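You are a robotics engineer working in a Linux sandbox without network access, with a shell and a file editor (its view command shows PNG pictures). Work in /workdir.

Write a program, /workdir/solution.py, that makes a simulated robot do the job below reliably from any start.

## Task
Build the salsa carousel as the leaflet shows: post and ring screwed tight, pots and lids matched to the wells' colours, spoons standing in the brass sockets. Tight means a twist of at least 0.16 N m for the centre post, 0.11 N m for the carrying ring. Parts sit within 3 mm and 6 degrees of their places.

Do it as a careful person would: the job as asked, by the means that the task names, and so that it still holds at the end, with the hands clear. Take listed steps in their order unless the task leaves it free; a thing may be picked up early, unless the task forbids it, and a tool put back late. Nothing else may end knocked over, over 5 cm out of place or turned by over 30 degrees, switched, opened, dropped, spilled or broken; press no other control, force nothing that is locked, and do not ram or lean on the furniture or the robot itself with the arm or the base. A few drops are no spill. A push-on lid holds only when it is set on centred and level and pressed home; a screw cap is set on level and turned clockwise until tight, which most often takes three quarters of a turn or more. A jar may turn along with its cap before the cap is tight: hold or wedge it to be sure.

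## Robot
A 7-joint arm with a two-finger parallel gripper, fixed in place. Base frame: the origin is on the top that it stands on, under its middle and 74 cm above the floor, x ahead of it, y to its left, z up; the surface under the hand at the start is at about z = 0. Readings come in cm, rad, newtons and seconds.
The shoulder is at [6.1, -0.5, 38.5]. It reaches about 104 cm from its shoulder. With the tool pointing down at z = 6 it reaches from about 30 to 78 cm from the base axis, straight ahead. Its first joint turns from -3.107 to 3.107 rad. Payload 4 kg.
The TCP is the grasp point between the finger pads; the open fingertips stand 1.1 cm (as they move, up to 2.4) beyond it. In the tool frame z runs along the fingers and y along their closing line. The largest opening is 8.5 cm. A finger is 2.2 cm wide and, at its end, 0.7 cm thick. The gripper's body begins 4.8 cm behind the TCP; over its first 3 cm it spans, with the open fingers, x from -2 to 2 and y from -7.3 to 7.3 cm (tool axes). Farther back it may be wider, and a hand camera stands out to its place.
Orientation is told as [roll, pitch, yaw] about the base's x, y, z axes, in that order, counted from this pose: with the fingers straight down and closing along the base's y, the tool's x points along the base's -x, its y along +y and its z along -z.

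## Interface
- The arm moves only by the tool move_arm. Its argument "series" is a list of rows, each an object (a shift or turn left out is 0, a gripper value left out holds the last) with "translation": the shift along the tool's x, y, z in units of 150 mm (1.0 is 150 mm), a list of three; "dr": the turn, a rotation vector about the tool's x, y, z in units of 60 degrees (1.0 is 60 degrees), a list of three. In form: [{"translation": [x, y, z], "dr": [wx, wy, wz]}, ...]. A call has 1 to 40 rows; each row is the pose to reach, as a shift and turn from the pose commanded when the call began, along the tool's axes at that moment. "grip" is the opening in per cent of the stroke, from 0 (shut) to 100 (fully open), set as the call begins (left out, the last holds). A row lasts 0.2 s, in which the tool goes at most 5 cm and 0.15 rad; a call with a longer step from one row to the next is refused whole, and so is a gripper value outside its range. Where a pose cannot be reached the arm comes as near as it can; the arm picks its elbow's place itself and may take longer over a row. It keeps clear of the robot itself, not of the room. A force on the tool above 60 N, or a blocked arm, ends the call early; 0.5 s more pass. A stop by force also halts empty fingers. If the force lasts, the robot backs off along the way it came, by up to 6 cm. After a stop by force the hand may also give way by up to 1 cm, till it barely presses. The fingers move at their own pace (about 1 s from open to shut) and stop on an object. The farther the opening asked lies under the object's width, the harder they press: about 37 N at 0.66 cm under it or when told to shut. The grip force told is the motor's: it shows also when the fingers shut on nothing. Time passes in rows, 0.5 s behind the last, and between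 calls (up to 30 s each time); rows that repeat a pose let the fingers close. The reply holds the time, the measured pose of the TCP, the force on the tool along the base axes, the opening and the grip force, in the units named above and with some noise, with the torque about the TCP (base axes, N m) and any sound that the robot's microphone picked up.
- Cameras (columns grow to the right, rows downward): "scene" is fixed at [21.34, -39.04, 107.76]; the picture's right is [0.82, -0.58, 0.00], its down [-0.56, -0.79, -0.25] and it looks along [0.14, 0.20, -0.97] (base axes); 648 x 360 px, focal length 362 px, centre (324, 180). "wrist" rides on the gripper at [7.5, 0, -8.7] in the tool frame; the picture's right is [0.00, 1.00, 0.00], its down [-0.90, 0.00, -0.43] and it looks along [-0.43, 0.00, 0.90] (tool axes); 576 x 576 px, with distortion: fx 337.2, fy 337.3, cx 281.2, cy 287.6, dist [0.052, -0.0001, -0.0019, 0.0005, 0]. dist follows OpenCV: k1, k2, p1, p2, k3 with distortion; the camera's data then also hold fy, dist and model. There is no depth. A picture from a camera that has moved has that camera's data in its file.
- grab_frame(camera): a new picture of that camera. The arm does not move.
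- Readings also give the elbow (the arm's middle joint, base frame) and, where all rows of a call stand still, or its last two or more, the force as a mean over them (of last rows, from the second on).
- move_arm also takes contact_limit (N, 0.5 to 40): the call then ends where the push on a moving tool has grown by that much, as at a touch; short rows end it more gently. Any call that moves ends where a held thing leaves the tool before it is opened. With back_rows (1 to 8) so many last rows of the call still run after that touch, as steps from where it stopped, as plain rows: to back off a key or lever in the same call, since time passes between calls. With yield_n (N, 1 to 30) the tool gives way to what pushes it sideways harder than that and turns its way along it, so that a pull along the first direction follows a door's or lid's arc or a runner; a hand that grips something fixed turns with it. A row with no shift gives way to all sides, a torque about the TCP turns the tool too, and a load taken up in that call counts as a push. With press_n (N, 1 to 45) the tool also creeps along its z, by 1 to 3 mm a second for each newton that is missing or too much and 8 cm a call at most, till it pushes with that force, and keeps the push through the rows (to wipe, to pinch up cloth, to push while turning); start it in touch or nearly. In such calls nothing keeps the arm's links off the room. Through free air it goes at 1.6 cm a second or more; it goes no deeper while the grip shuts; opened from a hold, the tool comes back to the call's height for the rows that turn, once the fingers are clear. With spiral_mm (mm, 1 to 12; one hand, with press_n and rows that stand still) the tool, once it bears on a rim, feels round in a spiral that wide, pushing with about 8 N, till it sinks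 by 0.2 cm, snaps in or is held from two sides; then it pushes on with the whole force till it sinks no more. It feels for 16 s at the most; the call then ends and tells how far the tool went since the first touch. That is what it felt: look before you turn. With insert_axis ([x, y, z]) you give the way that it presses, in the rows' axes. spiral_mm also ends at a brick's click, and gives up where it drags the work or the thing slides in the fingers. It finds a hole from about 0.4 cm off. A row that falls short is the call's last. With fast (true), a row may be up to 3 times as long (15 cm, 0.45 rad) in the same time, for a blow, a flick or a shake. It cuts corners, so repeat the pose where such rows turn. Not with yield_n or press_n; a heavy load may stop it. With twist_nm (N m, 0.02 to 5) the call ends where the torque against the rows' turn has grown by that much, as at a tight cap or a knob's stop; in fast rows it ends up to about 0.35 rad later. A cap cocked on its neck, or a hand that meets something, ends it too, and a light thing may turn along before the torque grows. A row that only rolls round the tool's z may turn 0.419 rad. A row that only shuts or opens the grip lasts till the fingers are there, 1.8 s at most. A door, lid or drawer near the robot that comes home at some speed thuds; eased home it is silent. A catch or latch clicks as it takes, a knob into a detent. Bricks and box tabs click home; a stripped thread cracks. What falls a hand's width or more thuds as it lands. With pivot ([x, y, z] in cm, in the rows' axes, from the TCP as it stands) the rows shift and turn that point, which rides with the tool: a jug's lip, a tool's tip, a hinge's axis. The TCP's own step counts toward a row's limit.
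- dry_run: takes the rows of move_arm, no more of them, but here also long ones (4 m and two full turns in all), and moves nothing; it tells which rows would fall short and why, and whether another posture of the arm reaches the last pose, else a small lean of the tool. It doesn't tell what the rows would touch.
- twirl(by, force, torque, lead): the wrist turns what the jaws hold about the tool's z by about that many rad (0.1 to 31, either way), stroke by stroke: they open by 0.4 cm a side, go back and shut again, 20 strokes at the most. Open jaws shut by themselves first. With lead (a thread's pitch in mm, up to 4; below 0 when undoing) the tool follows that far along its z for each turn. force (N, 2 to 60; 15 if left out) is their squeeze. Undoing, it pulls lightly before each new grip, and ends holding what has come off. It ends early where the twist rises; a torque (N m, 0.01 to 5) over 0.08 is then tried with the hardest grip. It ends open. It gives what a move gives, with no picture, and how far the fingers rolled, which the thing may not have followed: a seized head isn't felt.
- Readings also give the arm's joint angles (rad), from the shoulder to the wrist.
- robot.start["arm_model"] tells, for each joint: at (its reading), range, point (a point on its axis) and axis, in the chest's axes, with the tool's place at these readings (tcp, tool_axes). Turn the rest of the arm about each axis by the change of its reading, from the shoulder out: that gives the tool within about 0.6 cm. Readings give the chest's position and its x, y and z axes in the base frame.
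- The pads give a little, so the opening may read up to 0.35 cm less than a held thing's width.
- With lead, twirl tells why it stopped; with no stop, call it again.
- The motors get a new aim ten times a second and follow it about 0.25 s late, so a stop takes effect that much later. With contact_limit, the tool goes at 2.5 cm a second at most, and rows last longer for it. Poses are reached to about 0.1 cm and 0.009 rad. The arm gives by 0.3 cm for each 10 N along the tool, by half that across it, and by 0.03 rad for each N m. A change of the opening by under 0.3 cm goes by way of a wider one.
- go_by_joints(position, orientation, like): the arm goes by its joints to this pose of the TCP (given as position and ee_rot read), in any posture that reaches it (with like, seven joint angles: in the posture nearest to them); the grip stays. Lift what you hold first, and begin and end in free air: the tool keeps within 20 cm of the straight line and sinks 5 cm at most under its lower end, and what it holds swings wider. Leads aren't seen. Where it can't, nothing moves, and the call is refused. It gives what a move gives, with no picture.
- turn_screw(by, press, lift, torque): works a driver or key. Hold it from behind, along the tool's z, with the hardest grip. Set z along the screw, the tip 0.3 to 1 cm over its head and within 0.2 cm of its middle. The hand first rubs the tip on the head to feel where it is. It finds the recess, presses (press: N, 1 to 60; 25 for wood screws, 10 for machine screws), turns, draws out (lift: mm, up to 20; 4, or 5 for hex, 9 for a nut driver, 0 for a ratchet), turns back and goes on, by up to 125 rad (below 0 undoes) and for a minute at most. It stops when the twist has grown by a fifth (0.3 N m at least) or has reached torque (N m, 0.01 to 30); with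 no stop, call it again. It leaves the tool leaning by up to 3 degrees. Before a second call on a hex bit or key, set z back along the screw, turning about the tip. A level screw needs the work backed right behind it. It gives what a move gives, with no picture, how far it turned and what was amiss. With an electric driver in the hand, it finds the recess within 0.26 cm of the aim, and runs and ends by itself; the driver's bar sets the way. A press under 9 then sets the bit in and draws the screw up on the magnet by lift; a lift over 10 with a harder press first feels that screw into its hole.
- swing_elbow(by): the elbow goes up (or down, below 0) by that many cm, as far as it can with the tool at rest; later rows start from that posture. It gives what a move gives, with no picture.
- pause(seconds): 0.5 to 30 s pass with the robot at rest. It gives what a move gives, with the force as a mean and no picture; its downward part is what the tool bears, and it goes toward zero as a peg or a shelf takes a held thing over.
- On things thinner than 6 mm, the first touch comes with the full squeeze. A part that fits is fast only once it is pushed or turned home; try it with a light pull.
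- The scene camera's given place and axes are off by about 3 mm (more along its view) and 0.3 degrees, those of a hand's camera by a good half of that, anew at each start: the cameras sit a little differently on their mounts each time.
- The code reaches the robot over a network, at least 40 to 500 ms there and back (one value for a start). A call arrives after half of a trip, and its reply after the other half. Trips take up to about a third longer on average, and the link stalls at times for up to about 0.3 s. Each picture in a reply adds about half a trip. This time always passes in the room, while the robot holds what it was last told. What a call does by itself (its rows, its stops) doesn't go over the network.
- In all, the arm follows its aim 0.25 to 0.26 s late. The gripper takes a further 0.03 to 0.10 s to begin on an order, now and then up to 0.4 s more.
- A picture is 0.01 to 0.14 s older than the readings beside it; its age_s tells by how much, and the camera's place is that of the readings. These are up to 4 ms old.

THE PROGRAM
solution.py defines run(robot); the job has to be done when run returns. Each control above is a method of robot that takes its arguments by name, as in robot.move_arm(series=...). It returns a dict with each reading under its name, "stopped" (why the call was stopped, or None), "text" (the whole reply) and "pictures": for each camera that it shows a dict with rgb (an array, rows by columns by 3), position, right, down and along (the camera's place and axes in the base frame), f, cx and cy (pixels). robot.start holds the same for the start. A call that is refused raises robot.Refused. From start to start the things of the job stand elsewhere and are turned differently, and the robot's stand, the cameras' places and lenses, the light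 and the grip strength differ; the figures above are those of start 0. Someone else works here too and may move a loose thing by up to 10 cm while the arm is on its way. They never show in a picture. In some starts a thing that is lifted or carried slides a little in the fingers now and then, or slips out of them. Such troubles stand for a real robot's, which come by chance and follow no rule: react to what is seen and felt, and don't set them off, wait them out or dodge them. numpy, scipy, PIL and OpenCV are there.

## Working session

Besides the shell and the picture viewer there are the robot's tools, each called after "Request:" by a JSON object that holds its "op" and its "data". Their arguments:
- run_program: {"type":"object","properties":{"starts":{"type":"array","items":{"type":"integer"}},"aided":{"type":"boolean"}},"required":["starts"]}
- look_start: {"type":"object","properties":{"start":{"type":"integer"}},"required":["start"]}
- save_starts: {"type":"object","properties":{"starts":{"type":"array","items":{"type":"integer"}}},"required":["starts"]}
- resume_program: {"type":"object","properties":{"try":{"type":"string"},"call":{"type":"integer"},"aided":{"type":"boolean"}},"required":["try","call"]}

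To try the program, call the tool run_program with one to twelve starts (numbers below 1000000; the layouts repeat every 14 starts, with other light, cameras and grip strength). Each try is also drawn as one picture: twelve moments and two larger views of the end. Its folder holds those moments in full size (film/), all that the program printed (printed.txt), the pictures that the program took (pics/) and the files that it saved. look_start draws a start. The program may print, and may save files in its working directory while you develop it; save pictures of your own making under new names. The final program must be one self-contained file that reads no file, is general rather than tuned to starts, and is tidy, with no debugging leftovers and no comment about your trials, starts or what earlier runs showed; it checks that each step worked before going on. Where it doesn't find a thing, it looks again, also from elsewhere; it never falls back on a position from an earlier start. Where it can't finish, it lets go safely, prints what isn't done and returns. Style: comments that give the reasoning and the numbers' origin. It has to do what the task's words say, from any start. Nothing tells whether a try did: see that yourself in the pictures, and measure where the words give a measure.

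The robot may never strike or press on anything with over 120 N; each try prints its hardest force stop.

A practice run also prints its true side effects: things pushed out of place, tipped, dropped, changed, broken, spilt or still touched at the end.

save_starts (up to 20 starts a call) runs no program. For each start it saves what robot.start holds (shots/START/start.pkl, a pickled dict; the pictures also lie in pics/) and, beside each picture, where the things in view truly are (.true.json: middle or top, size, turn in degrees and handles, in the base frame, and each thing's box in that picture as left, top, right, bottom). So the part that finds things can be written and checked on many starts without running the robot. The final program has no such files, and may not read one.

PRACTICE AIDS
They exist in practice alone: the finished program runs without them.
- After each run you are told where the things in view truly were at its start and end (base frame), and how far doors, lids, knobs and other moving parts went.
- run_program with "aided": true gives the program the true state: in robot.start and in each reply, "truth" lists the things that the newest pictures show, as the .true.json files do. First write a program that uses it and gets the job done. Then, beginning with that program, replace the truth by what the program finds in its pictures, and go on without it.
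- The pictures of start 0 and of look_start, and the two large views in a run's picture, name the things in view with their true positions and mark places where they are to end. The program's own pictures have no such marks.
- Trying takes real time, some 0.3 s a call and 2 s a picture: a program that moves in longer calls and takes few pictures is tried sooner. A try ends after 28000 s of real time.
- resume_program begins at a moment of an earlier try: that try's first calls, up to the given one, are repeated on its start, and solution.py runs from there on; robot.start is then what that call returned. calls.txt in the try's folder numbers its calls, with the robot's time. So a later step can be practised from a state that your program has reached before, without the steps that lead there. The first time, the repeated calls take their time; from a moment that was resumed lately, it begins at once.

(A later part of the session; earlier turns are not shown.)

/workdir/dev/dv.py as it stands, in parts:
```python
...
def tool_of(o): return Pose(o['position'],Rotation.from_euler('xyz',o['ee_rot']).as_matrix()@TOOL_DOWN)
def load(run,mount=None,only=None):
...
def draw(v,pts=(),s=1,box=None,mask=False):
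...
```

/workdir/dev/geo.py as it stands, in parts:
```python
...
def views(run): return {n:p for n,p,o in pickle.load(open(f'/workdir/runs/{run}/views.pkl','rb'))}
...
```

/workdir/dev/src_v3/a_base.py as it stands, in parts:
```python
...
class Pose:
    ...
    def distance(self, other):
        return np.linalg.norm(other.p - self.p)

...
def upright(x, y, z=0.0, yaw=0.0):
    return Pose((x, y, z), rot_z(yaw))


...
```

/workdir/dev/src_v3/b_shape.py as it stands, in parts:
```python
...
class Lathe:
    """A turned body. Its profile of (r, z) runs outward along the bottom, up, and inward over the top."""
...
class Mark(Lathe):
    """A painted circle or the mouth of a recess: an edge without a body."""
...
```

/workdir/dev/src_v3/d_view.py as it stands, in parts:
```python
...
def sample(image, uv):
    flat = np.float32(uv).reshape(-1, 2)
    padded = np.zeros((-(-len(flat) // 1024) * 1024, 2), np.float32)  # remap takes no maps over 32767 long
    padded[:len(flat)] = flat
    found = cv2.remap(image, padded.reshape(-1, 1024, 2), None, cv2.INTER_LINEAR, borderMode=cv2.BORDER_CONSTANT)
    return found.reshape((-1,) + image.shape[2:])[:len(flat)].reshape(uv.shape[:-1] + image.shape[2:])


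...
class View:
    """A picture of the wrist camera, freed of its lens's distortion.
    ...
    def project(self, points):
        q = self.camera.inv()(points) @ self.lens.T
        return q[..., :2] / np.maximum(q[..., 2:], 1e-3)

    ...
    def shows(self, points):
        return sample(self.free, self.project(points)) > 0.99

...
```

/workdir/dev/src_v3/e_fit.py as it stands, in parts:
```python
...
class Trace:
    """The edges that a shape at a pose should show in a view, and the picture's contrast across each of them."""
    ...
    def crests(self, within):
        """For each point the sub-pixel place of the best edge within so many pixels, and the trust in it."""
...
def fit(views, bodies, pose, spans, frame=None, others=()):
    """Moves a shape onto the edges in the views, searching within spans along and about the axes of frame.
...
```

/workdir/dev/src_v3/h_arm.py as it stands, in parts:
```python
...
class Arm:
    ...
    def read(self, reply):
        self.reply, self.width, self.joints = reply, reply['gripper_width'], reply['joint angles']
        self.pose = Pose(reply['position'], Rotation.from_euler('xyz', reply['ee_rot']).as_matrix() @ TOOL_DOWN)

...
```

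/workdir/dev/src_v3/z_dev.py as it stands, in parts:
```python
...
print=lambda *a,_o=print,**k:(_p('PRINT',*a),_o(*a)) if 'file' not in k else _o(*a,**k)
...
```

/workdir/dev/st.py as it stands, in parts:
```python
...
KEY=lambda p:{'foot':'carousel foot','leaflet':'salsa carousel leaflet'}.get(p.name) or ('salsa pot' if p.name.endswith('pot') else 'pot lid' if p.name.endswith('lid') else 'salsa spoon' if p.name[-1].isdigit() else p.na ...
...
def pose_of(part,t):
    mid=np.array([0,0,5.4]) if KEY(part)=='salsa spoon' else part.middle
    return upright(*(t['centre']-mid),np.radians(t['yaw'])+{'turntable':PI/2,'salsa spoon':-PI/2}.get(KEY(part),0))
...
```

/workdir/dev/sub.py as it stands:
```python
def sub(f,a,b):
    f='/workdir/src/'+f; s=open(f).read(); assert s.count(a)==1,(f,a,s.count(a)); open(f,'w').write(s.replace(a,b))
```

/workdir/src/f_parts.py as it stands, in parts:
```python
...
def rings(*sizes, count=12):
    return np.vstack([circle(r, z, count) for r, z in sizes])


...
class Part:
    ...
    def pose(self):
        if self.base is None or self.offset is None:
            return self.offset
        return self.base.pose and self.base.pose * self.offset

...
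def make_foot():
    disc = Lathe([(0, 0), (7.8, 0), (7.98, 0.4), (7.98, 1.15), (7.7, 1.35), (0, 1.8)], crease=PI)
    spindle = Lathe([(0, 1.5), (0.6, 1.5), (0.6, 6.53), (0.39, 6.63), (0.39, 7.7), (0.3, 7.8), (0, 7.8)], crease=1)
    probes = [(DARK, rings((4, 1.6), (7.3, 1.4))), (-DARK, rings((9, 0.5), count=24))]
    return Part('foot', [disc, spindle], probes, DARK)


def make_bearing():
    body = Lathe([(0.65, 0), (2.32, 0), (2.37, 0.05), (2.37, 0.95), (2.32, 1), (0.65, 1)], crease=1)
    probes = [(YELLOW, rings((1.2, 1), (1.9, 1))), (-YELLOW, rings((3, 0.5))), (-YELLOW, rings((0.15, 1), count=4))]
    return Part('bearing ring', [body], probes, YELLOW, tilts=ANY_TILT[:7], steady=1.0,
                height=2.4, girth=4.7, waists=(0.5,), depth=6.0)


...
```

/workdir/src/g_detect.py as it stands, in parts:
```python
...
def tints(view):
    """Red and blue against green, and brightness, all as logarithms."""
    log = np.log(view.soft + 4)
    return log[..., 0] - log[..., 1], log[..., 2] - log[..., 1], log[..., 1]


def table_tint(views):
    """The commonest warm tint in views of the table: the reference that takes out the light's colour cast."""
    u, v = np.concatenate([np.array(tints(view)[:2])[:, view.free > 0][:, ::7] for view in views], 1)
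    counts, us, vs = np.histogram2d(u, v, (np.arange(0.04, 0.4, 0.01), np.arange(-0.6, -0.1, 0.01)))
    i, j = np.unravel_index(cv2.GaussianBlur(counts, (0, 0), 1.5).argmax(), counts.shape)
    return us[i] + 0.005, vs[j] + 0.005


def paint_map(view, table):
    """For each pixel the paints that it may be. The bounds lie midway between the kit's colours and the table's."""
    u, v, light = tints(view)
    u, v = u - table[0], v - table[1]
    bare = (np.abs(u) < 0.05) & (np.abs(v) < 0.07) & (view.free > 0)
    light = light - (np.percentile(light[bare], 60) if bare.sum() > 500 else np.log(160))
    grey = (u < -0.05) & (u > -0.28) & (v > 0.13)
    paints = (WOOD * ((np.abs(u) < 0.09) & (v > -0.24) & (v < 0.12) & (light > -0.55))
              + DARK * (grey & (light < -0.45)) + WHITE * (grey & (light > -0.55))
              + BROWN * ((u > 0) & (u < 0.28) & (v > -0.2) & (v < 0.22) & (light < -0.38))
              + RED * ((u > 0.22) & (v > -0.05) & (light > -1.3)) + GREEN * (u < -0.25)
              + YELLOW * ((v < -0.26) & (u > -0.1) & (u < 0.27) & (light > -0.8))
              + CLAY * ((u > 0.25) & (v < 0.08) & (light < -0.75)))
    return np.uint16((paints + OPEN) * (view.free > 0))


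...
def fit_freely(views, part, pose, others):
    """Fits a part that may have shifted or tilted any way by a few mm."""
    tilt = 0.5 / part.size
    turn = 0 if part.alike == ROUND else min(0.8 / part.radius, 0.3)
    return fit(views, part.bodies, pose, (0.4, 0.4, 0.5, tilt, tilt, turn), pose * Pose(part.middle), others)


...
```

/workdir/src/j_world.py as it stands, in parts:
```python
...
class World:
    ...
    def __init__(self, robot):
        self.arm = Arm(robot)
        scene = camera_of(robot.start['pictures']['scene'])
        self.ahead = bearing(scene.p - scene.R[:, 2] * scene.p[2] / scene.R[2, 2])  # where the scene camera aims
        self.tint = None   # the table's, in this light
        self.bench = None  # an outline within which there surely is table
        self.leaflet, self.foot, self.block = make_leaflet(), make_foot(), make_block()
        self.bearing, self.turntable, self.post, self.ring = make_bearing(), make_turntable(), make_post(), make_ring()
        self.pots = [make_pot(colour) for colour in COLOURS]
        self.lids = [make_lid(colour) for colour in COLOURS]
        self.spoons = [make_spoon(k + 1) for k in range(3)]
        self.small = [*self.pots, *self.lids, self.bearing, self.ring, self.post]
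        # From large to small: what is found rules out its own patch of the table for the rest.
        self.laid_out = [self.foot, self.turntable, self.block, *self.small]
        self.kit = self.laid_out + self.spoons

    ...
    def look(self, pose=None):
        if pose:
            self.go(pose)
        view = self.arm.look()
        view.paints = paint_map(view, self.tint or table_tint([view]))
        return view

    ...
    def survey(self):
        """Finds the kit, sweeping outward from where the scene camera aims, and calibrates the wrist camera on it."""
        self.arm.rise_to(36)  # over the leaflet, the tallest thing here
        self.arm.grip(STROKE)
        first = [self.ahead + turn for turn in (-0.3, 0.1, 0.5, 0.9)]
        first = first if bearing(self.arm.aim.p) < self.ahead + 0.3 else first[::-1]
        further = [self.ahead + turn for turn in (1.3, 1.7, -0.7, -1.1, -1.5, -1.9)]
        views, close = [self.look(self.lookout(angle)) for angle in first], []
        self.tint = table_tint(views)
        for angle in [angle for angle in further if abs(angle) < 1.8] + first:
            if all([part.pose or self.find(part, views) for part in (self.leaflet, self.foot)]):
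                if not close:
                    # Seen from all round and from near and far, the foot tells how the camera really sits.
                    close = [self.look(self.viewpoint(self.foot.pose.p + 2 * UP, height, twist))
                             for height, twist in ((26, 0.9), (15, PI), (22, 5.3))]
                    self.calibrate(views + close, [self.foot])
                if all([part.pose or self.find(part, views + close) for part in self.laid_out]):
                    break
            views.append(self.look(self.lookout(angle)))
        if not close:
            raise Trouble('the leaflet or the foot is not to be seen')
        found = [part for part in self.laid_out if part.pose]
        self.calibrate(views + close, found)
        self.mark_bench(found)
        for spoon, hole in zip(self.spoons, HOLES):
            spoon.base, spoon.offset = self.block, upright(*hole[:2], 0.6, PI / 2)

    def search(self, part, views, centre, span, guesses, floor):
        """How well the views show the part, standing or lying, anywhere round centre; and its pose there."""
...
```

View /tmp/a.png

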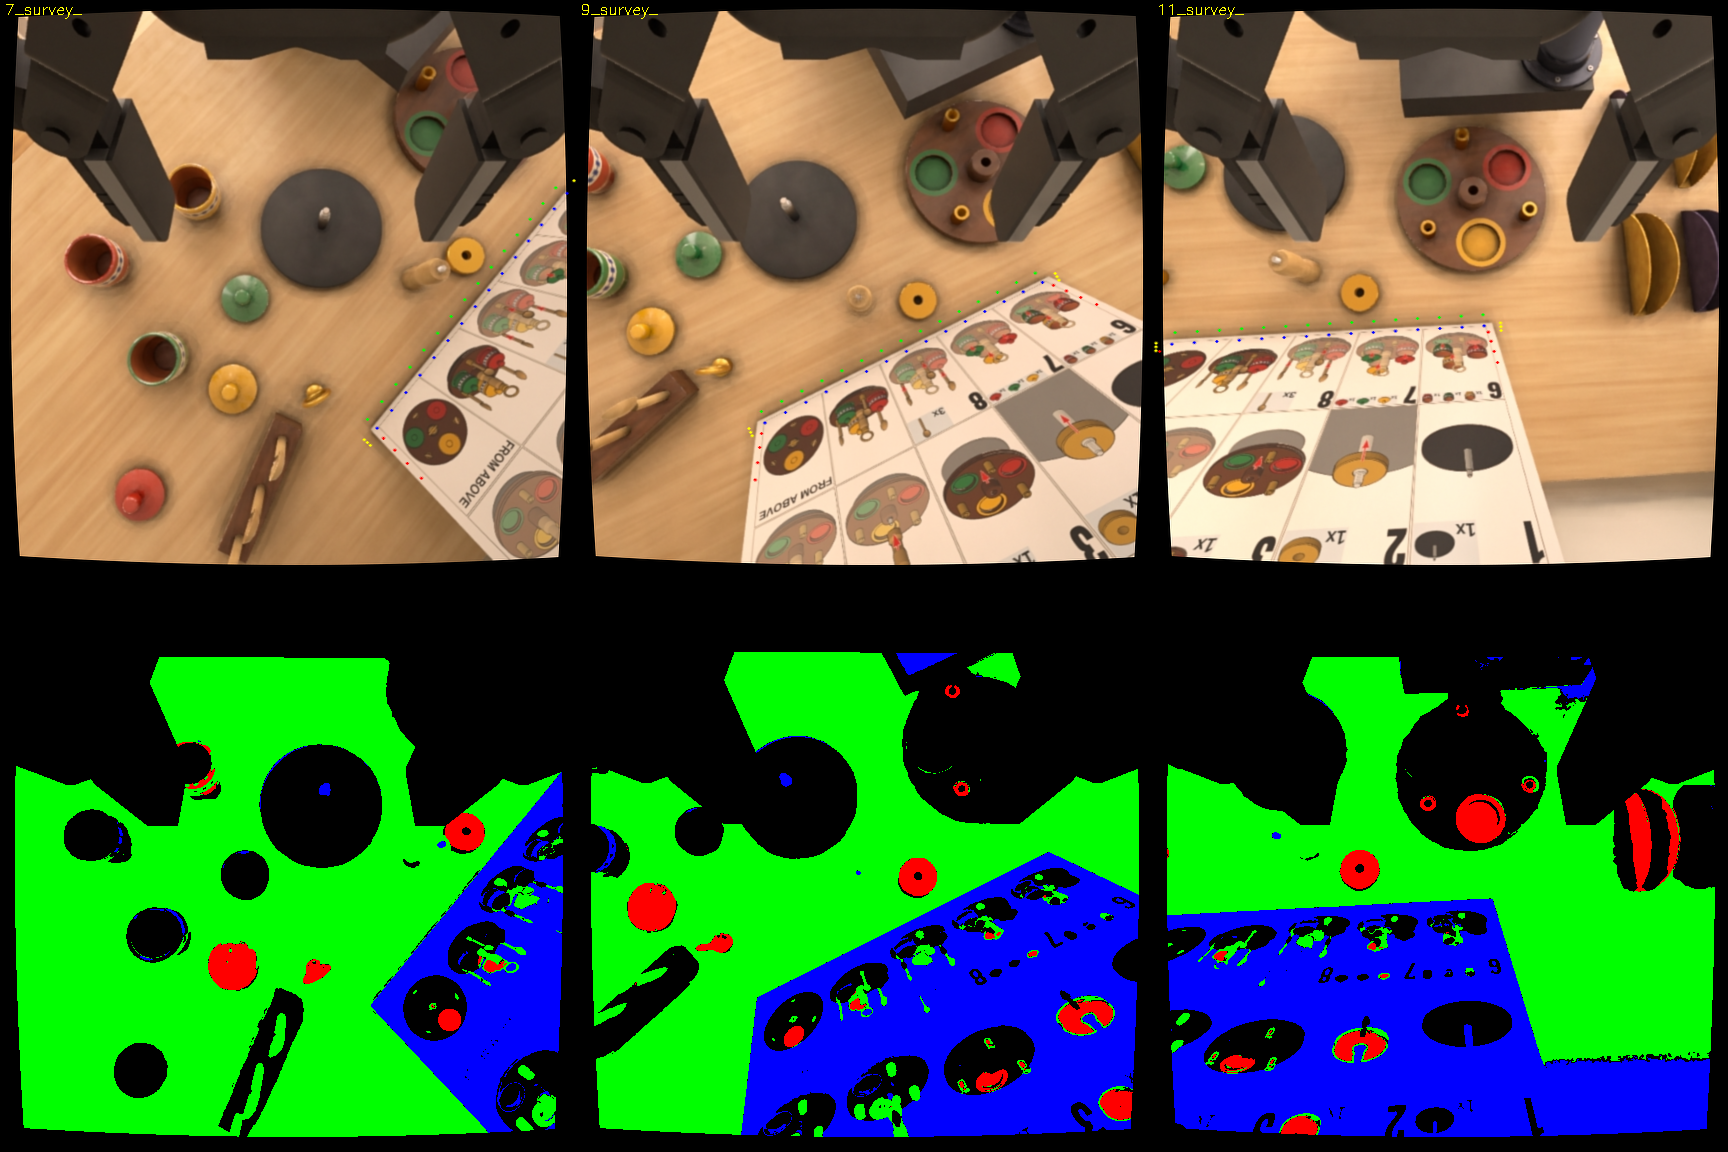

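```bash
cd /workdir/dev; cat > /tmp/q.py <<'E'
import sys; sys.path.insert(0,'/workdir/dev')
from st import *
V=list(load('021_start61',only=lambda n:'survey' in n).values())
print([np.round(table_tint([v]),2) for v in V[:4]])
E
OMP_NUM_THREADS=1 python /tmp/q.py; ls /workdir/shots | wc -l; cat /workdir/shots/100/pics/000_wrist.json | head -c 900
```

```text
[array([ 0.29, -0.4 ]), array([ 0.29, -0.4 ]), array([ 0.14, -0.13]), array([ 0.29, -0.39])]
34
{"position": [10.94, 51.11, 38.27], "right": [-0.0009, 1.0, -0.0003], "down": [0.9027, 0.001, 0.4302], "along": [0.4302, 0.0001, -0.9027], "f": 337.2, "cx": 281.2, "cy": 287.6, "fy": 337.3, "dist": [0.052, -0.0001, -0.0019, 0.0005, 0], "model": "radial", "age_s": 0.041}
```

Request:
{"op": "save_starts", "data": {"starts": [120,121,122,123,124,125,126,127,128,129,130,131,132,133,134,135,136,137,138,139]}}

```text
shots/120: start.pkl, pics/000_scene.true.json, pics/000_wrist.true.json
shots/121: start.pkl, pics/000_scene.true.json, pics/000_wrist.true.json
shots/122: start.pkl, pics/000_scene.true.json, pics/000_wrist.true.json
shots/123: start.pkl, pics/000_scene.true.json, pics/000_wrist.true.json
shots/124: start.pkl, pics/000_scene.true.json, pics/000_wrist.true.json
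shots/125: start.pkl, pics/000_scene.true.json, pics/000_wrist.true.json
shots/126: start.pkl, pics/000_scene.true.json, pics/000_wrist.true.json
shots/127: start.pkl, pics/000_scene.true.json, pics/000_wrist.true.json
shots/128: start.pkl, pics/000_scene.true.json, pics/000_wrist.true.json
shots/129: start.pkl, pics/000_scene.true.json, pics/000_wrist.true.json
shots/130: start.pkl, pics/000_scene.true.json, pics/000_wrist.true.json
shots/131: start.pkl, pics/000_scene.true.json, pics/000_wrist.true.json
shots/132: start.pkl, pics/000_scene.true.json, pics/000_wrist.true.json
shots/133: start.pkl, pics/000_scene.true.json, pics/000_wrist.true.json
shots/134: start.pkl, pics/000_scene.true.json, pics/000_wrist.true.json
shots/135: start.pkl, pics/000_scene.true.json, pics/000_wrist.true.json
shots/136: start.pkl, pics/000_scene.true.json, pics/000_wrist.true.json
shots/137: start.pkl, pics/000_scene.true.json, pics/000_wrist.true.json
shots/138: start.pkl, pics/000_scene.true.json, pics/000_wrist.true.json
shots/139: start.pkl, pics/000_scene.true.json, pics/000_wrist.true.json
```

Request:
{"op": "save_starts", "data": {"starts": [140,141,142,143,144,145,146,147,148,149,150,151,152,153,154,155,156,157,158,159]}}

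```text
shots/140: start.pkl, pics/000_scene.true.json, pics/000_wrist.true.json
shots/141: start.pkl, pics/000_scene.true.json, pics/000_wrist.true.json
shots/142: start.pkl, pics/000_scene.true.json, pics/000_wrist.true.json
shots/143: start.pkl, pics/000_scene.true.json, pics/000_wrist.true.json
shots/144: start.pkl, pics/000_scene.true.json, pics/000_wrist.true.json
shots/145: start.pkl, pics/000_scene.true.json, pics/000_wrist.true.json
shots/146: start.pkl, pics/000_scene.true.json, pics/000_wrist.true.json
shots/147: start.pkl, pics/000_scene.true.json, pics/000_wrist.true.json
shots/148: start.pkl, pics/000_scene.true.json, pics/000_wrist.true.json
shots/149: start.pkl, pics/000_scene.true.json, pics/000_wrist.true.json
shots/150: start.pkl, pics/000_scene.true.json, pics/000_wrist.true.json
shots/151: start.pkl, pics/000_scene.true.json, pics/000_wrist.true.json
shots/152: start.pkl, pics/000_scene.true.json, pics/000_wrist.true.json
shots/153: start.pkl, pics/000_scene.true.json, pics/000_wrist.true.json
shots/154: start.pkl, pics/000_scene.true.json, pics/000_wrist.true.json
shots/155: start.pkl, pics/000_scene.true.json, pics/000_wrist.true.json
shots/156: start.pkl, pics/000_scene.true.json, pics/000_wrist.true.json
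shots/157: start.pkl, pics/000_scene.true.json, pics/000_wrist.true.json
shots/158: start.pkl, pics/000_scene.true.json, pics/000_wrist.true.json
shots/159: start.pkl, pics/000_scene.true.json, pics/000_wrist.true.json
```

Request:
{"op": "save_starts", "data": {"starts": [160,161,162,163,164,165,166,167,168,169,170,171,172,173,174,175,176,177,178,179]}}

```text
shots/160: start.pkl, pics/000_scene.true.json, pics/000_wrist.true.json
shots/161: start.pkl, pics/000_scene.true.json, pics/000_wrist.true.json
shots/162: start.pkl, pics/000_scene.true.json, pics/000_wrist.true.json
shots/163: start.pkl, pics/000_scene.true.json, pics/000_wrist.true.json
shots/164: start.pkl, pics/000_scene.true.json, pics/000_wrist.true.json
shots/165: start.pkl, pics/000_scene.true.json, pics/000_wrist.true.json
shots/166: start.pkl, pics/000_scene.true.json, pics/000_wrist.true.json
shots/167: start.pkl, pics/000_scene.true.json, pics/000_wrist.true.json
shots/168: start.pkl, pics/000_scene.true.json, pics/000_wrist.true.json
shots/169: start.pkl, pics/000_scene.true.json, pics/000_wrist.true.json
shots/170: start.pkl, pics/000_scene.true.json, pics/000_wrist.true.json
shots/171: start.pkl, pics/000_scene.true.json, pics/000_wrist.true.json
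shots/172: start.pkl, pics/000_scene.true.json, pics/000_wrist.true.json
shots/173: start.pkl, pics/000_scene.true.json, pics/000_wrist.true.json
shots/174: start.pkl, pics/000_scene.true.json, pics/000_wrist.true.json
shots/175: start.pkl, pics/000_scene.true.json, pics/000_wrist.true.json
shots/176: start.pkl, pics/000_scene.true.json, pics/000_wrist.true.json
shots/177: start.pkl, pics/000_scene.true.json, pics/000_wrist.true.json
shots/178: start.pkl, pics/000_scene.true.json, pics/000_wrist.true.json
shots/179: start.pkl, pics/000_scene.true.json, pics/000_wrist.true.json
```

Request:
{"op": "save_starts", "data": {"starts": [180,181,182,183,184,185,186,187,188,189,190,191,192,193,194,195,196,197,198,199]}}

```text
shots/180: start.pkl, pics/000_scene.true.json, pics/000_wrist.true.json
shots/181: start.pkl, pics/000_scene.true.json, pics/000_wrist.true.json
shots/182: start.pkl, pics/000_scene.true.json, pics/000_wrist.true.json
shots/183: start.pkl, pics/000_scene.true.json, pics/000_wrist.true.json
shots/184: start.pkl, pics/000_scene.true.json, pics/000_wrist.true.json
shots/185: start.pkl, pics/000_scene.true.json, pics/000_wrist.true.json
shots/186: start.pkl, pics/000_scene.true.json, pics/000_wrist.true.json
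shots/187: start.pkl, pics/000_scene.true.json, pics/000_wrist.true.json
shots/188: start.pkl, pics/000_scene.true.json, pics/000_wrist.true.json
shots/189: start.pkl, pics/000_scene.true.json, pics/000_wrist.true.json
shots/190: start.pkl, pics/000_scene.true.json, pics/000_wrist.true.json
shots/191: start.pkl, pics/000_scene.true.json, pics/000_wrist.true.json
shots/192: start.pkl, pics/000_scene.true.json, pics/000_wrist.true.json
shots/193: start.pkl, pics/000_scene.true.json, pics/000_wrist.true.json
shots/194: start.pkl, pics/000_scene.true.json, pics/000_wrist.true.json
shots/195: start.pkl, pics/000_scene.true.json, pics/000_wrist.true.json
shots/196: start.pkl, pics/000_scene.true.json, pics/000_wrist.true.json
shots/197: start.pkl, pics/000_scene.true.json, pics/000_wrist.true.json
shots/198: start.pkl, pics/000_scene.true.json, pics/000_wrist.true.json
shots/199: start.pkl, pics/000_scene.true.json, pics/000_wrist.true.json
```

Request:
{"op": "save_starts", "data": {"starts": [200,201,202,203,204,205,206,207,208,209,210,211,212,213,214,215,216,217,218,219]}}

```text
shots/200: start.pkl, pics/000_scene.true.json, pics/000_wrist.true.json
shots/201: start.pkl, pics/000_scene.true.json, pics/000_wrist.true.json
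shots/202: start.pkl, pics/000_scene.true.json, pics/000_wrist.true.json
shots/203: start.pkl, pics/000_scene.true.json, pics/000_wrist.true.json
shots/204: start.pkl, pics/000_scene.true.json, pics/000_wrist.true.json
shots/205: start.pkl, pics/000_scene.true.json, pics/000_wrist.true.json
shots/206: start.pkl, pics/000_scene.true.json, pics/000_wrist.true.json
shots/207: start.pkl, pics/000_scene.true.json, pics/000_wrist.true.json
shots/208: start.pkl, pics/000_scene.true.json, pics/000_wrist.true.json
shots/209: start.pkl, pics/000_scene.true.json, pics/000_wrist.true.json
shots/210: start.pkl, pics/000_scene.true.json, pics/000_wrist.true.json
shots/211: start.pkl, pics/000_scene.true.json, pics/000_wrist.true.json
shots/212: start.pkl, pics/000_scene.true.json, pics/000_wrist.true.json
shots/213: start.pkl, pics/000_scene.true.json, pics/000_wrist.true.json
shots/214: start.pkl, pics/000_scene.true.json, pics/000_wrist.true.json
shots/215: start.pkl, pics/000_scene.true.json, pics/000_wrist.true.json
shots/216: start.pkl, pics/000_scene.true.json, pics/000_wrist.true.json
shots/217: start.pkl, pics/000_scene.true.json, pics/000_wrist.true.json
shots/218: start.pkl, pics/000_scene.true.json, pics/000_wrist.true.json
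shots/219: start.pkl, pics/000_scene.true.json, pics/000_wrist.true.json
```

Request:
{"op": "save_starts", "data": {"starts": [220,221,222,223,224,225,226,227,228,229,230,231,232,233,234,235,236,237,61,62]}}

```text
shots/220: start.pkl, pics/000_scene.true.json, pics/000_wrist.true.json
shots/221: start.pkl, pics/000_scene.true.json, pics/000_wrist.true.json
shots/222: start.pkl, pics/000_scene.true.json, pics/000_wrist.true.json
shots/223: start.pkl, pics/000_scene.true.json, pics/000_wrist.true.json
shots/224: start.pkl, pics/000_scene.true.json, pics/000_wrist.true.json
shots/225: start.pkl, pics/000_scene.true.json, pics/000_wrist.true.json
shots/226: start.pkl, pics/000_scene.true.json, pics/000_wrist.true.json
shots/227: start.pkl, pics/000_scene.true.json, pics/000_wrist.true.json
shots/228: start.pkl, pics/000_scene.true.json, pics/000_wrist.true.json
shots/229: start.pkl, pics/000_scene.true.json, pics/000_wrist.true.json
shots/230: start.pkl, pics/000_scene.true.json, pics/000_wrist.true.json
shots/231: start.pkl, pics/000_scene.true.json, pics/000_wrist.true.json
shots/232: start.pkl, pics/000_scene.true.json, pics/000_wrist.true.json
shots/233: start.pkl, pics/000_scene.true.json, pics/000_wrist.true.json
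shots/234: start.pkl, pics/000_scene.true.json, pics/000_wrist.true.json
shots/235: start.pkl, pics/000_scene.true.json, pics/000_wrist.true.json
shots/236: start.pkl, pics/000_scene.true.json, pics/000_wrist.true.json
shots/237: start.pkl, pics/000_scene.true.json, pics/000_wrist.true.json
shots/61: start.pkl, pics/000_scene.true.json, pics/000_wrist.true.json
shots/62: start.pkl, pics/000_scene.true.json, pics/000_wrist.true.json
```

```bash
cd /workdir/dev; cat > cams.py <<'E'
from dv import *
from scipy import ndimage
R=[]
for d in sorted(glob.glob('/workdir/shots/*'),key=lambda d:int(d.split('/')[-1])):
    s=pickle.load(open(d+'/start.pkl','rb')); p=s['pictures']['wrist']; v=View(p,tool_of(s),s['gripper_width'],np.zeros(6))
    t=table_tint([v]); u,w,l=tints(v); bare=(abs(u-t[0])<0.05)&(abs(w-t[1])<0.07)&(v.free>0)
    g=np.float32(p['rgb'][...,1]); 
    # blur: ratio of the gradient at two scales on the strongest edges
    g1=ndimage.gaussian_gradient_magnitude(g,0.7); g2=ndimage.gaussian_gradient_magnitude(g,2.0)
    m=(g2>np.percentile(g2,98.5))&(g2>=ndimage.maximum_filter(g2,3)*0.97); r=np.median(g1[m]/g2[m]); sig=np.sqrt(max((4-r*r*0.49)/(r*r-1),0))
    c=np.float32(p['rgb'][...,0])-g; hp=c-cv2.GaussianBlur(c,(0,0),1.2); noise=np.std(hp[cv2.erode(np.uint8(bare),np.ones((9,9)))>0])
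    hp=g-cv2.GaussianBlur(g,(0,0),1.0); n2=1.48*np.median(abs(hp[bare]))
    R.append((int(d.split('/')[-1]),*t,np.exp(np.median(l[bare])),sig,noise,n2,np.mean(v.soft[...,0][v.free>0]>250),p['f']))
R=np.array(R); pickle.dump(R,open('cams.pkl','wb')); np.set_printoptions(suppress=True,linewidth=200)
for k,n in enumerate('u v light blur noise n2 clip f'.split(),1):
    o=np.argsort(R[:,k]); print(n,np.percentile(R[:,k],[0,5,25,50,75,95,100]).round(2),'low',R[o[:6],0].astype(int),'high',R[o[::-1][:6],0].astype(int),'| 61,62:',R[np.isin(R[:,0],(61,62)),k].round(2))
E
OMP_NUM_THREADS=1 python cams.py
```

```text
u [0.04 0.13 0.16 0.18 0.2  0.22 0.3 ] low [139 200 215  11 217 140] high [ 61 115 212 147 203 145] | 61,62: [0.3 0.2]
v [-0.41 -0.36 -0.33 -0.31 -0.29 -0.25 -0.11] low [ 61   8 195 145 193 115] high [200 222 116 144 138  12] | 61,62: [-0.41 -0.29]
light [ 79.72 134.19 153.47 162.19 173.95 185.71 211.97] low [116   3 143 126 201 129] high [200 130 141   2 154 102] | 61,62: [145.18 157.05]
blur [0.34 0.38 0.54 0.67 0.79 1.05 1.12] low [227 197   8 231 135 159] high [195 160 130 198 158 232] | 61,62: [0.62 1.01]
noise [0.49 0.49 0.5  0.51 0.52 0.57 0.61] low [131 160 195 163 205   3] high [226   8 162 233 232 142] | 61,62: [0.5 0.5]
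n2 [0.73 0.77 0.84 0.9  0.96 1.08 1.68] low [222 198 195 158 221 101] high [116 135 237 216 229 159] | 61,62: [0.91 0.82]
clip [0.   0.   0.   0.   0.   0.05 0.24] low [ 3  7 10 11 12 13] high [  2 162 232 229 237 180] | 61,62: [0.04 0.02]
f [337.2 337.2 337.2 337.2 337.2 337.2 337.2] low [0 1 2 3 4 5] high [237 236 235 234 233 232] | 61,62: [337.2 337.2]
```

```bash
cd /workdir/dev; OMP_NUM_THREADS=1 python - <<'E'
from dv import *
R=pickle.load(open('cams.pkl','rb')); ims=[]
for n in (139,200,215,11,217,222,116,144,115,212,195,160,130,2,162,232,143,126,135,237,8):
    s=pickle.load(open(f'/workdir/shots/{n}/start.pkl','rb')); im=cv2.resize(s['pictures']['wrist']['rgb'][::-1,::-1,::-1].copy(),(270,270),interpolation=cv2.INTER_AREA)
    r=R[R[:,0]==n][0]; cv2.putText(im,'%d %.2f %.2f %d b%.2f'%tuple(r[:5]),(3,14),0,0.5,(0,255,255),1); ims.append(im)
cv2.imwrite('/tmp/a.png',np.vstack([np.hstack(ims[k:k+7]) for k in range(0,21,7)]))
E
```

```text
(no output)
```

View /tmp/a.png

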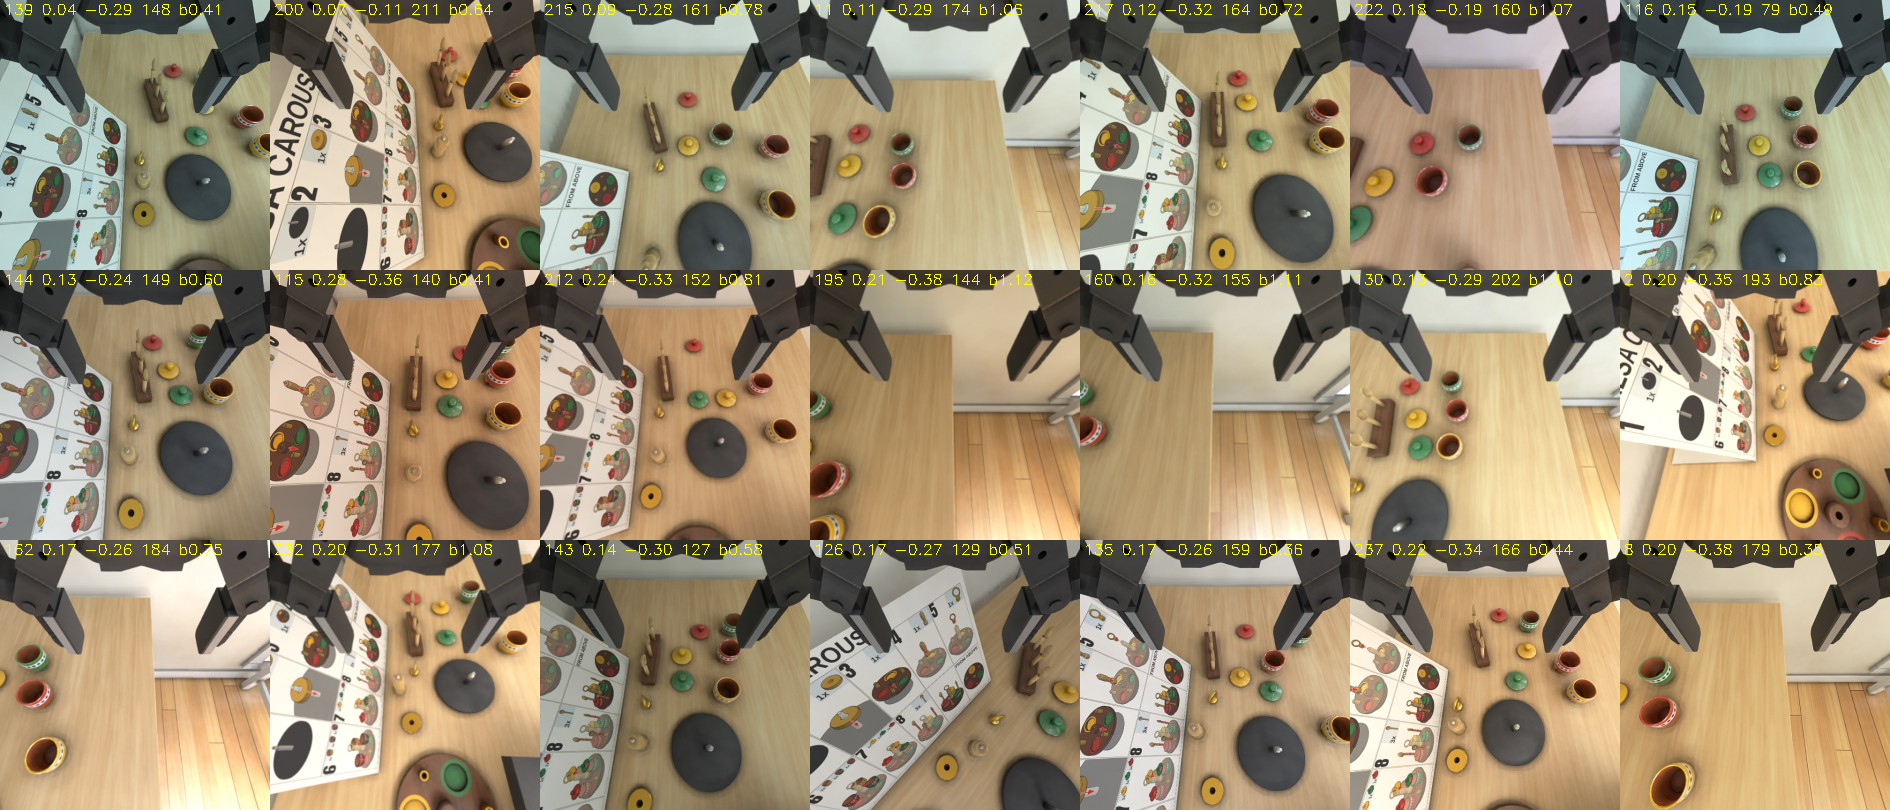

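```bash
cd /workdir/dev; cat > /tmp/p.py <<'E'
import sys; sys.path.insert(0,'/workdir/dev')
from sub import sub
s=open('/workdir/src/g_detect.py').read(); a=s.index('def table_tint'); b=s.index('def paint_map')
s=s[:a]+'''def table_tint(views):
    """The reference that takes out the light's colour cast. Near the robot, most of what there is to see is table."""
    places = rings(*[(r, 0) for r in range(28, 48)], count=300)
    seen = np.vstack([sample(np.dstack(tints(view)[:2]), view.project(places[view.shows(places)])) for view in views])
    tint = np.median(seen, 0)
    for _ in range(3):
        tint = np.median(seen[np.argsort(np.linalg.norm(seen - tint, axis=1))[:len(seen) // 2]], 0)
    return tint


'''+s[b:]
open('/workdir/src/g_detect.py','w').write(s)
sub('j_world.py',"        view.paints = paint_map(view, self.tint or table_tint([view]))\n","        view.paints = paint_map(view, self.tint)\n")
sub('j_world.py',"        self.tint = None   # the table's, in this light\n        self.bench = None  # an","        self.tint = (0, 0)  # the table's, in this light\n        self.bench = None   # an")
sub('j_world.py',"        self.tint = table_tint(views)\n","        self.tint = table_tint(views)\n        for view in views:\n            view.paints = paint_map(view, self.tint)\n")
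E
python /tmp/p.py; cat > /tmp/q.py <<'E'
import sys; sys.path.insert(0,'/workdir/dev')
from dv import *
def old(views):
    u, v = np.concatenate([np.array(tints(view)[:2])[:, view.free > 0][:, ::7] for view in views], 1)
    counts, us, vs = np.histogram2d(u, v, (np.arange(0.04, 0.4, 0.01), np.arange(-0.6, -0.1, 0.01)))
    i, j = np.unravel_index(cv2.GaussianBlur(counts, (0, 0), 1.5).argmax(), counts.shape)
    return np.array([us[i] + 0.005, vs[j] + 0.005])
D=[]
for r in sorted(glob.glob('/workdir/runs/02[01]_*')):
    names=[]
    V=list(load(os.path.basename(r),only=lambda n:'survey' in n and int(n.split('_')[0])<16).values())[:4]
    D.append(table_tint(V)-old(V))
print(np.round(D,3).T)
E
OMP_NUM_THREADS=1 python /tmp/q.py; cd ..; grep -h "seated" runs/018_*/log.txt runs/019_*/log.txt runs/02*/log.txt | python -c "
import sys,re,collections,numpy as np
D=collections.defaultdict(list); S=collections.defaultdict(list)
for l in sys.stdin:
    m=re.search(r'seated (.*?) (True|False) (.*?) misfit (\S+)',l); k=m.group(1).split()[-1] if not m.group(1)[-1].isdigit() else 'spoon'
    if k=='ring': k=m.group(1)
    f=[float(x) for x in re.findall(r'(\d\.\d\d)/',m.group(3))]
    if len(f)==2: D[k].append((f[0]-f[1],f[1]))
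    if len(f)==1: S[k].append(m.group(2)=='True')
for k,v in D.items(): v=np.array(v); print(k,len(v),'diff',np.sort(v[:,0])[-5:].round(2),'rest',np.sort(v[:,1])[:5],'single ok %.2f'%np.mean(S[k]))
"
```

```text
[[-0.012 -0.023 -0.016 -0.011 -0.014 -0.011 -0.011 -0.015 -0.007 -0.009
  -0.01  -0.009 -0.02  -0.012 -0.012 -0.015 -0.008 -0.013 -0.009 -0.007
  -0.011 -0.008 -0.012 -0.011]
 [ 0.039  0.032  0.021  0.022  0.025  0.026  0.026  0.029  0.025  0.03
   0.029  0.026  0.035  0.034  0.034  0.025  0.025  0.022  0.018  0.023
   0.023  0.03   0.023  0.026]]
bearing ring 33 diff [0.07 0.08 0.09 0.1  0.18] rest [0.7  0.74 0.74 0.76 0.77] single ok 0.23
carrying ring 24 diff [0.06 0.09 0.12 0.13 0.14] rest [0.6  0.65 0.65 0.67 0.7 ] single ok 0.76
lid 61 diff [0.05 0.05 0.06 0.06 0.09] rest [0.69 0.71 0.73 0.74 0.75] single ok 0.79
turntable 14 diff [0.   0.01 0.01 0.01 0.01] rest [0.83 0.83 0.83 0.84 0.86] single ok 1.00
post 14 diff [0.   0.   0.   0.01 0.01] rest [0.81 0.83 0.83 0.84 0.85] single ok 1.00
```

```bash
cd /workdir/dev; cat > /tmp/p.py <<'E'
s=open('/workdir/src/g_detect.py').read(); a=s.index('def table_tint'); b=s.index('def paint_map')
s=s[:a]+'''def table_tint(views):
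    """The table's commonest tint: the reference that takes out the light's colour cast."""
    maps = [np.dstack(tints(view)[:2]) for view in views]
    # The leaflet may fill a view, but within 48 cm of the robot most of what there is to see is table.
    near = rings(*[(r, 0) for r in range(28, 48)], count=300)
    rough = np.median(np.vstack([sample(tint, view.project(near[view.shows(near)]))
                                 for tint, view in zip(maps, views)]), 0)
    rest = np.vstack([tint[view.free > 0] for tint, view in zip(maps, views)]) - rough
    counts = cv2.GaussianBlur(np.histogram2d(*rest.T, 21, [(-0.105, 0.105)] * 2)[0], (0, 0), 1.5)
    return rough + 0.01 * (np.array(np.unravel_index(counts.argmax(), counts.shape)) - 10)


'''+s[b:]
open('/workdir/src/g_detect.py','w').write(s)
E
python /tmp/p.py; OMP_NUM_THREADS=1 python /tmp/q.py; cat > /tmp/r.py <<'E'
import sys; sys.path.insert(0,'/workdir/dev')
from st import *
V=load('021_start62',only=lambda n:int(n.split('_')[0]) in (39,42,44,46,48,47,49)); V=list(V.values())[:5]
b=make_bearing(); f=make_foot(); P=upright(30.57,23.56,1.8); O=[(f.bodies,upright(30.57,23.56))]
ims=[]
for v in V:
    t=Trace(v,b.bodies,P,O,3); pl,tr=t.crests(2.0); c=v.project(P(b.middle)).astype(int); h=int(np.abs(t.uv-c).max()*1.3)
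    ims.append(cv2.resize(draw(v,[(t.uv,(255,0,0)),((t.uv+pl[:,None]*t.normal)[tr>0],(0,255,0))],190/h,(c[0]-h,c[1]-h,c[0]+h,c[1]+h)),(380,380)))
cv2.imwrite('/tmp/a.png',np.hstack(ims))
E
OMP_NUM_THREADS=1 python /tmp/r.py
```

```text
[[ 0.004 -0.001  0.002 -0.007 -0.005  0.    -0.005  0.     0.004  0.005
  -0.002  0.005 -0.01   0.001 -0.006 -0.001 -0.002 -0.005 -0.001 -0.
   0.002  0.006 -0.002  0.004]
 [-0.007 -0.002 -0.003  0.001 -0.001 -0.002  0.004 -0.003 -0.008 -0.005
   0.002 -0.001  0.001 -0.004  0.006 -0.004  0.004  0.007 -0.008  0.001
  -0.006 -0.003  0.003 -0.003]]
```

View /tmp/a.png

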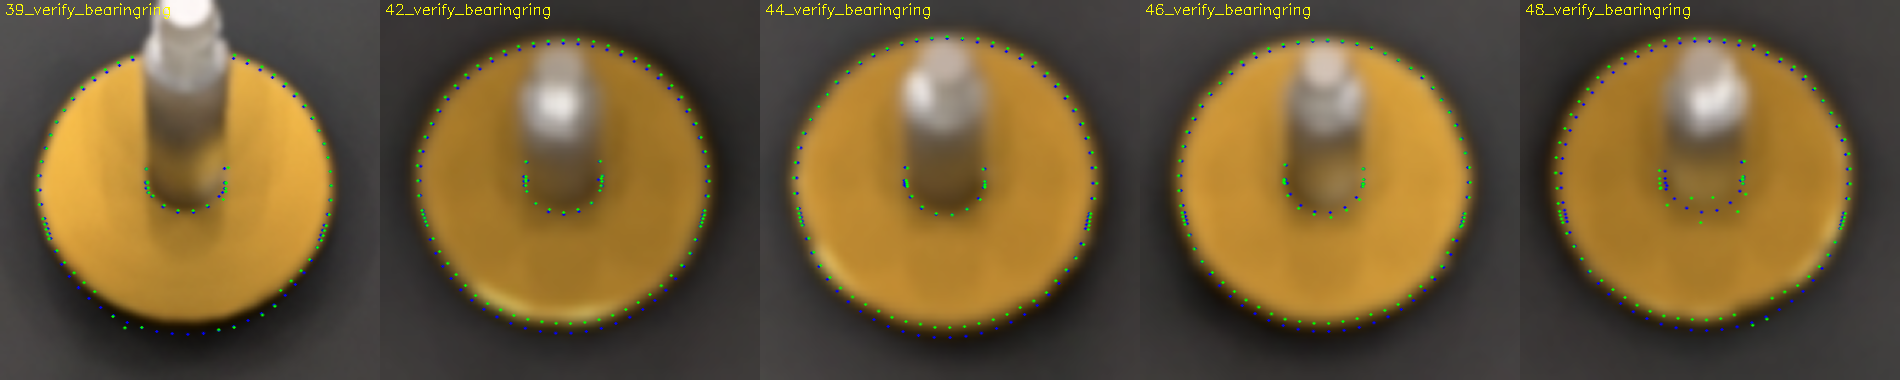

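```bash
cd /workdir/dev; cat > t18.py <<'E'
# cache the verify / inspect views with truth
from st import *
out=[]
for r in sorted(glob.glob('/workdir/runs/018_*')+glob.glob('/workdir/runs/019_*')+glob.glob('/workdir/runs/02*')):
    L=pickle.load(open(r+'/views.pkl','rb')); grp=[]
    for n,p,o in L:
        tag=n.split('_',1)[1]
        if tag.split('_')[0] in ('verify','inspect') or tag.startswith('take_bear') or tag.startswith('set_in_bear'):
            if grp and grp[-1][0]==tag and int(n.split('_')[0])-int(grp[-1][1][-1][0].split('_')[0])<7: grp[-1][1].append((n,p,o))
            else: grp.append((tag,[(n,p,o)]))
    out+=[(os.path.basename(r),t,g) for t,g in grp if 'bear' in t or 'carry' in t or 'inspect' in t or len(g)>1]
pickle.dump(out,open('/tmp/ver.pkl','wb')); print(collections.Counter((t.rstrip('123'),len(g)) for _,t,g in out))
E
OMP_NUM_THREADS=1 python t18.py; cat > t19.py <<'E'
from st import *
G=pickle.load(open('/tmp/ver.pkl','rb'))
def mk(g,blur=0):
    V=[]
    for n,p,o in g:
        p=dict(p); p['rgb']=cv2.imdecode(p['rgb'],1)
        if blur: p['rgb']=cv2.GaussianBlur(np.float32(p['rgb'])**2.2,(0,0),blur)**(1/2.2)
        v=View(p,tool_of(o),o['gripper_width'],o['mount']); v.truth=o['truth']; v.name=n; V.append(v)
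    return V
def truth(V,part):
    T=[t for v in V for t in v.truth or [] if t['name']==KEY(part)]
    return pose_of(part,T[-1]) if T else None
if __name__=='__main__':
    foot=make_foot(); B=make_bearing()
    var={'old':B.bodies,'sharp':[Lathe([(0.65,0),(2.32,0),(2.37,0.05),(2.36,0.98),(0.65,1)],crease=1)],'mark':B.bodies+[Mark(2.33,1)]}
    R=collections.defaultdict(list)
    for run,tag,g in G:
        if 'bear' not in tag or tag.startswith('set_in'): continue
        if tag.startswith('verify') and len(g)<5: continue
        V=mk(g[-4:] if tag.startswith('verify') else g[:1]); P=truth(V,B); F=truth(V,foot)
        if P is None: continue
        for k,b in var.items():
            B.bodies=b; O=[(foot.bodies,F)] if F else []
            fr=fit_freely(V,B,P,O); re=fit(V,b,P,(0.6,0.6,0,0,0,0),None,O)
            R[tag[:4],k].append((re.support,fr.support-re.support,np.degrees(fr.pose.tilt),re.pose.distance(P)))
    for k,v in R.items(): print(k,len(v),'rest',np.percentile(np.array(v)[:,0],[0,10,50]).round(2),'diff/tilt/err',np.percentile(np.array(v)[:,1:],[50,90,100],0).T.round(2).tolist())
E
OMP_NUM_THREADS=1 python t19.py
```

```text
Traceback (most recent call last):
  File "/workdir/dev/t18.py", line 5, in <module>
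    L=pickle.load(open(r+'/views.pkl','rb')); grp=[]
                  ~~~~^^^^^^^^^^^^^^^^^^^^^
FileNotFoundError: [Errno 2] No such file or directory: '/workdir/runs/019_start28/views.pkl'
Traceback (most recent call last):
  File "/workdir/dev/t19.py", line 2, in <module>
    G=pickle.load(open('/tmp/ver.pkl','rb'))
                  ~~~~^^^^^^^^^^^^^^^^^^^^^
FileNotFoundError: [Errno 2] No such file or directory: '/tmp/ver.pkl'
```

```bash
cd /workdir/dev; ls ../runs/019_start28; sed -i "s|    L=pickle.load|    if not os.path.exists(r+'/views.pkl'): continue\n    L=pickle.load|" t18.py; export OMP_NUM_THREADS=1; python t18.py; python t19.py
```

```text
log.txt
pics
printed.txt
solution.py
Counter({('take_bearingring', 2): 49, ('set_in_bearingring', 1): 43, ('verify_bearingring', 5): 41, ('verify_carryingring', 1): 31, ('inspect_', 4): 26, ('verify_redlid', 5): 14, ('verify_carryingring', 5): 14, ('verify_greenlid', 5): 13, ('verify_spoon', 5): 12, ('take_bearingring', 1): 4, ('verify_bearingring', 1): 3, ('set_in_bearingring', 2): 2, ('take_bearingring', 4): 1})
('take', 'old') 54 rest [0.66 0.71 0.82] diff/tilt/err [[0.01, 0.09, 0.21], [1.13, 7.95, 8.85], [0.07, 0.12, 0.18]]
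('take', 'sharp') 54 rest [0.52 0.66 0.75] diff/tilt/err [[0.05, 0.18, 0.27], [2.56, 4.22, 6.26], [0.06, 0.11, 0.14]]
('take', 'mark') 54 rest [0.59 0.66 0.79] diff/tilt/err [[0.04, 0.19, 0.23], [3.2, 4.61, 6.12], [0.07, 0.12, 0.15]]
('veri', 'old') 40 rest [0.68 0.76 0.83] diff/tilt/err [[0.0, 0.09, 0.14], [2.81, 6.57, 12.28], [0.05, 0.09, 0.11]]
('veri', 'sharp') 40 rest [0.7  0.76 0.85] diff/tilt/err [[-0.01, 0.02, 0.03], [0.7, 1.85, 4.97], [0.05, 0.09, 0.11]]
('veri', 'mark') 40 rest [0.62 0.71 0.78] diff/tilt/err [[0.02, 0.09, 0.17], [3.48, 5.09, 7.85], [0.05, 0.09, 0.11]]
```

```bash
cd /workdir/dev; cat > /tmp/r.py <<'E'
import sys; sys.path.insert(0,'/workdir/dev')
from t19 import *
B=make_bearing(); B.bodies=[Lathe([(0.65,0),(2.32,0),(2.37,0.05),(2.36,0.98),(0.65,1)],crease=1)]; ims=[]
for run,tag,g in [x for x in G if x[1].startswith('take_bear')][::9][:6]:
  col=[]
  for v in mk(g[:2]):
    P=truth([v],B); f=fit([v],B.bodies,P,(0.6,0.6,0,0,0,0)); P=f.pose
    t=Trace(v,B.bodies,P,[],3); pl,tr=t.crests(2.0); c=v.project(P(B.middle)).astype(int); h=int(np.abs(t.uv-c).max()*1.3); v.name='%s %.2f'%(run[4:],f.support)
    col.append(cv2.resize(draw(v,[(t.uv,(255,0,0)),((t.uv+pl[:,None]*t.normal)[tr>0],(0,255,0))],160/h,(c[0]-h,c[1]-h,c[0]+h,c[1]+h)),(320,320)))
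  if len(col)==2: ims.append(np.vstack(col))
cv2.imwrite('/tmp/a.png',np.hstack(ims))
E
OMP_NUM_THREADS=1 python /tmp/r.py
```

```text
(no output)
```

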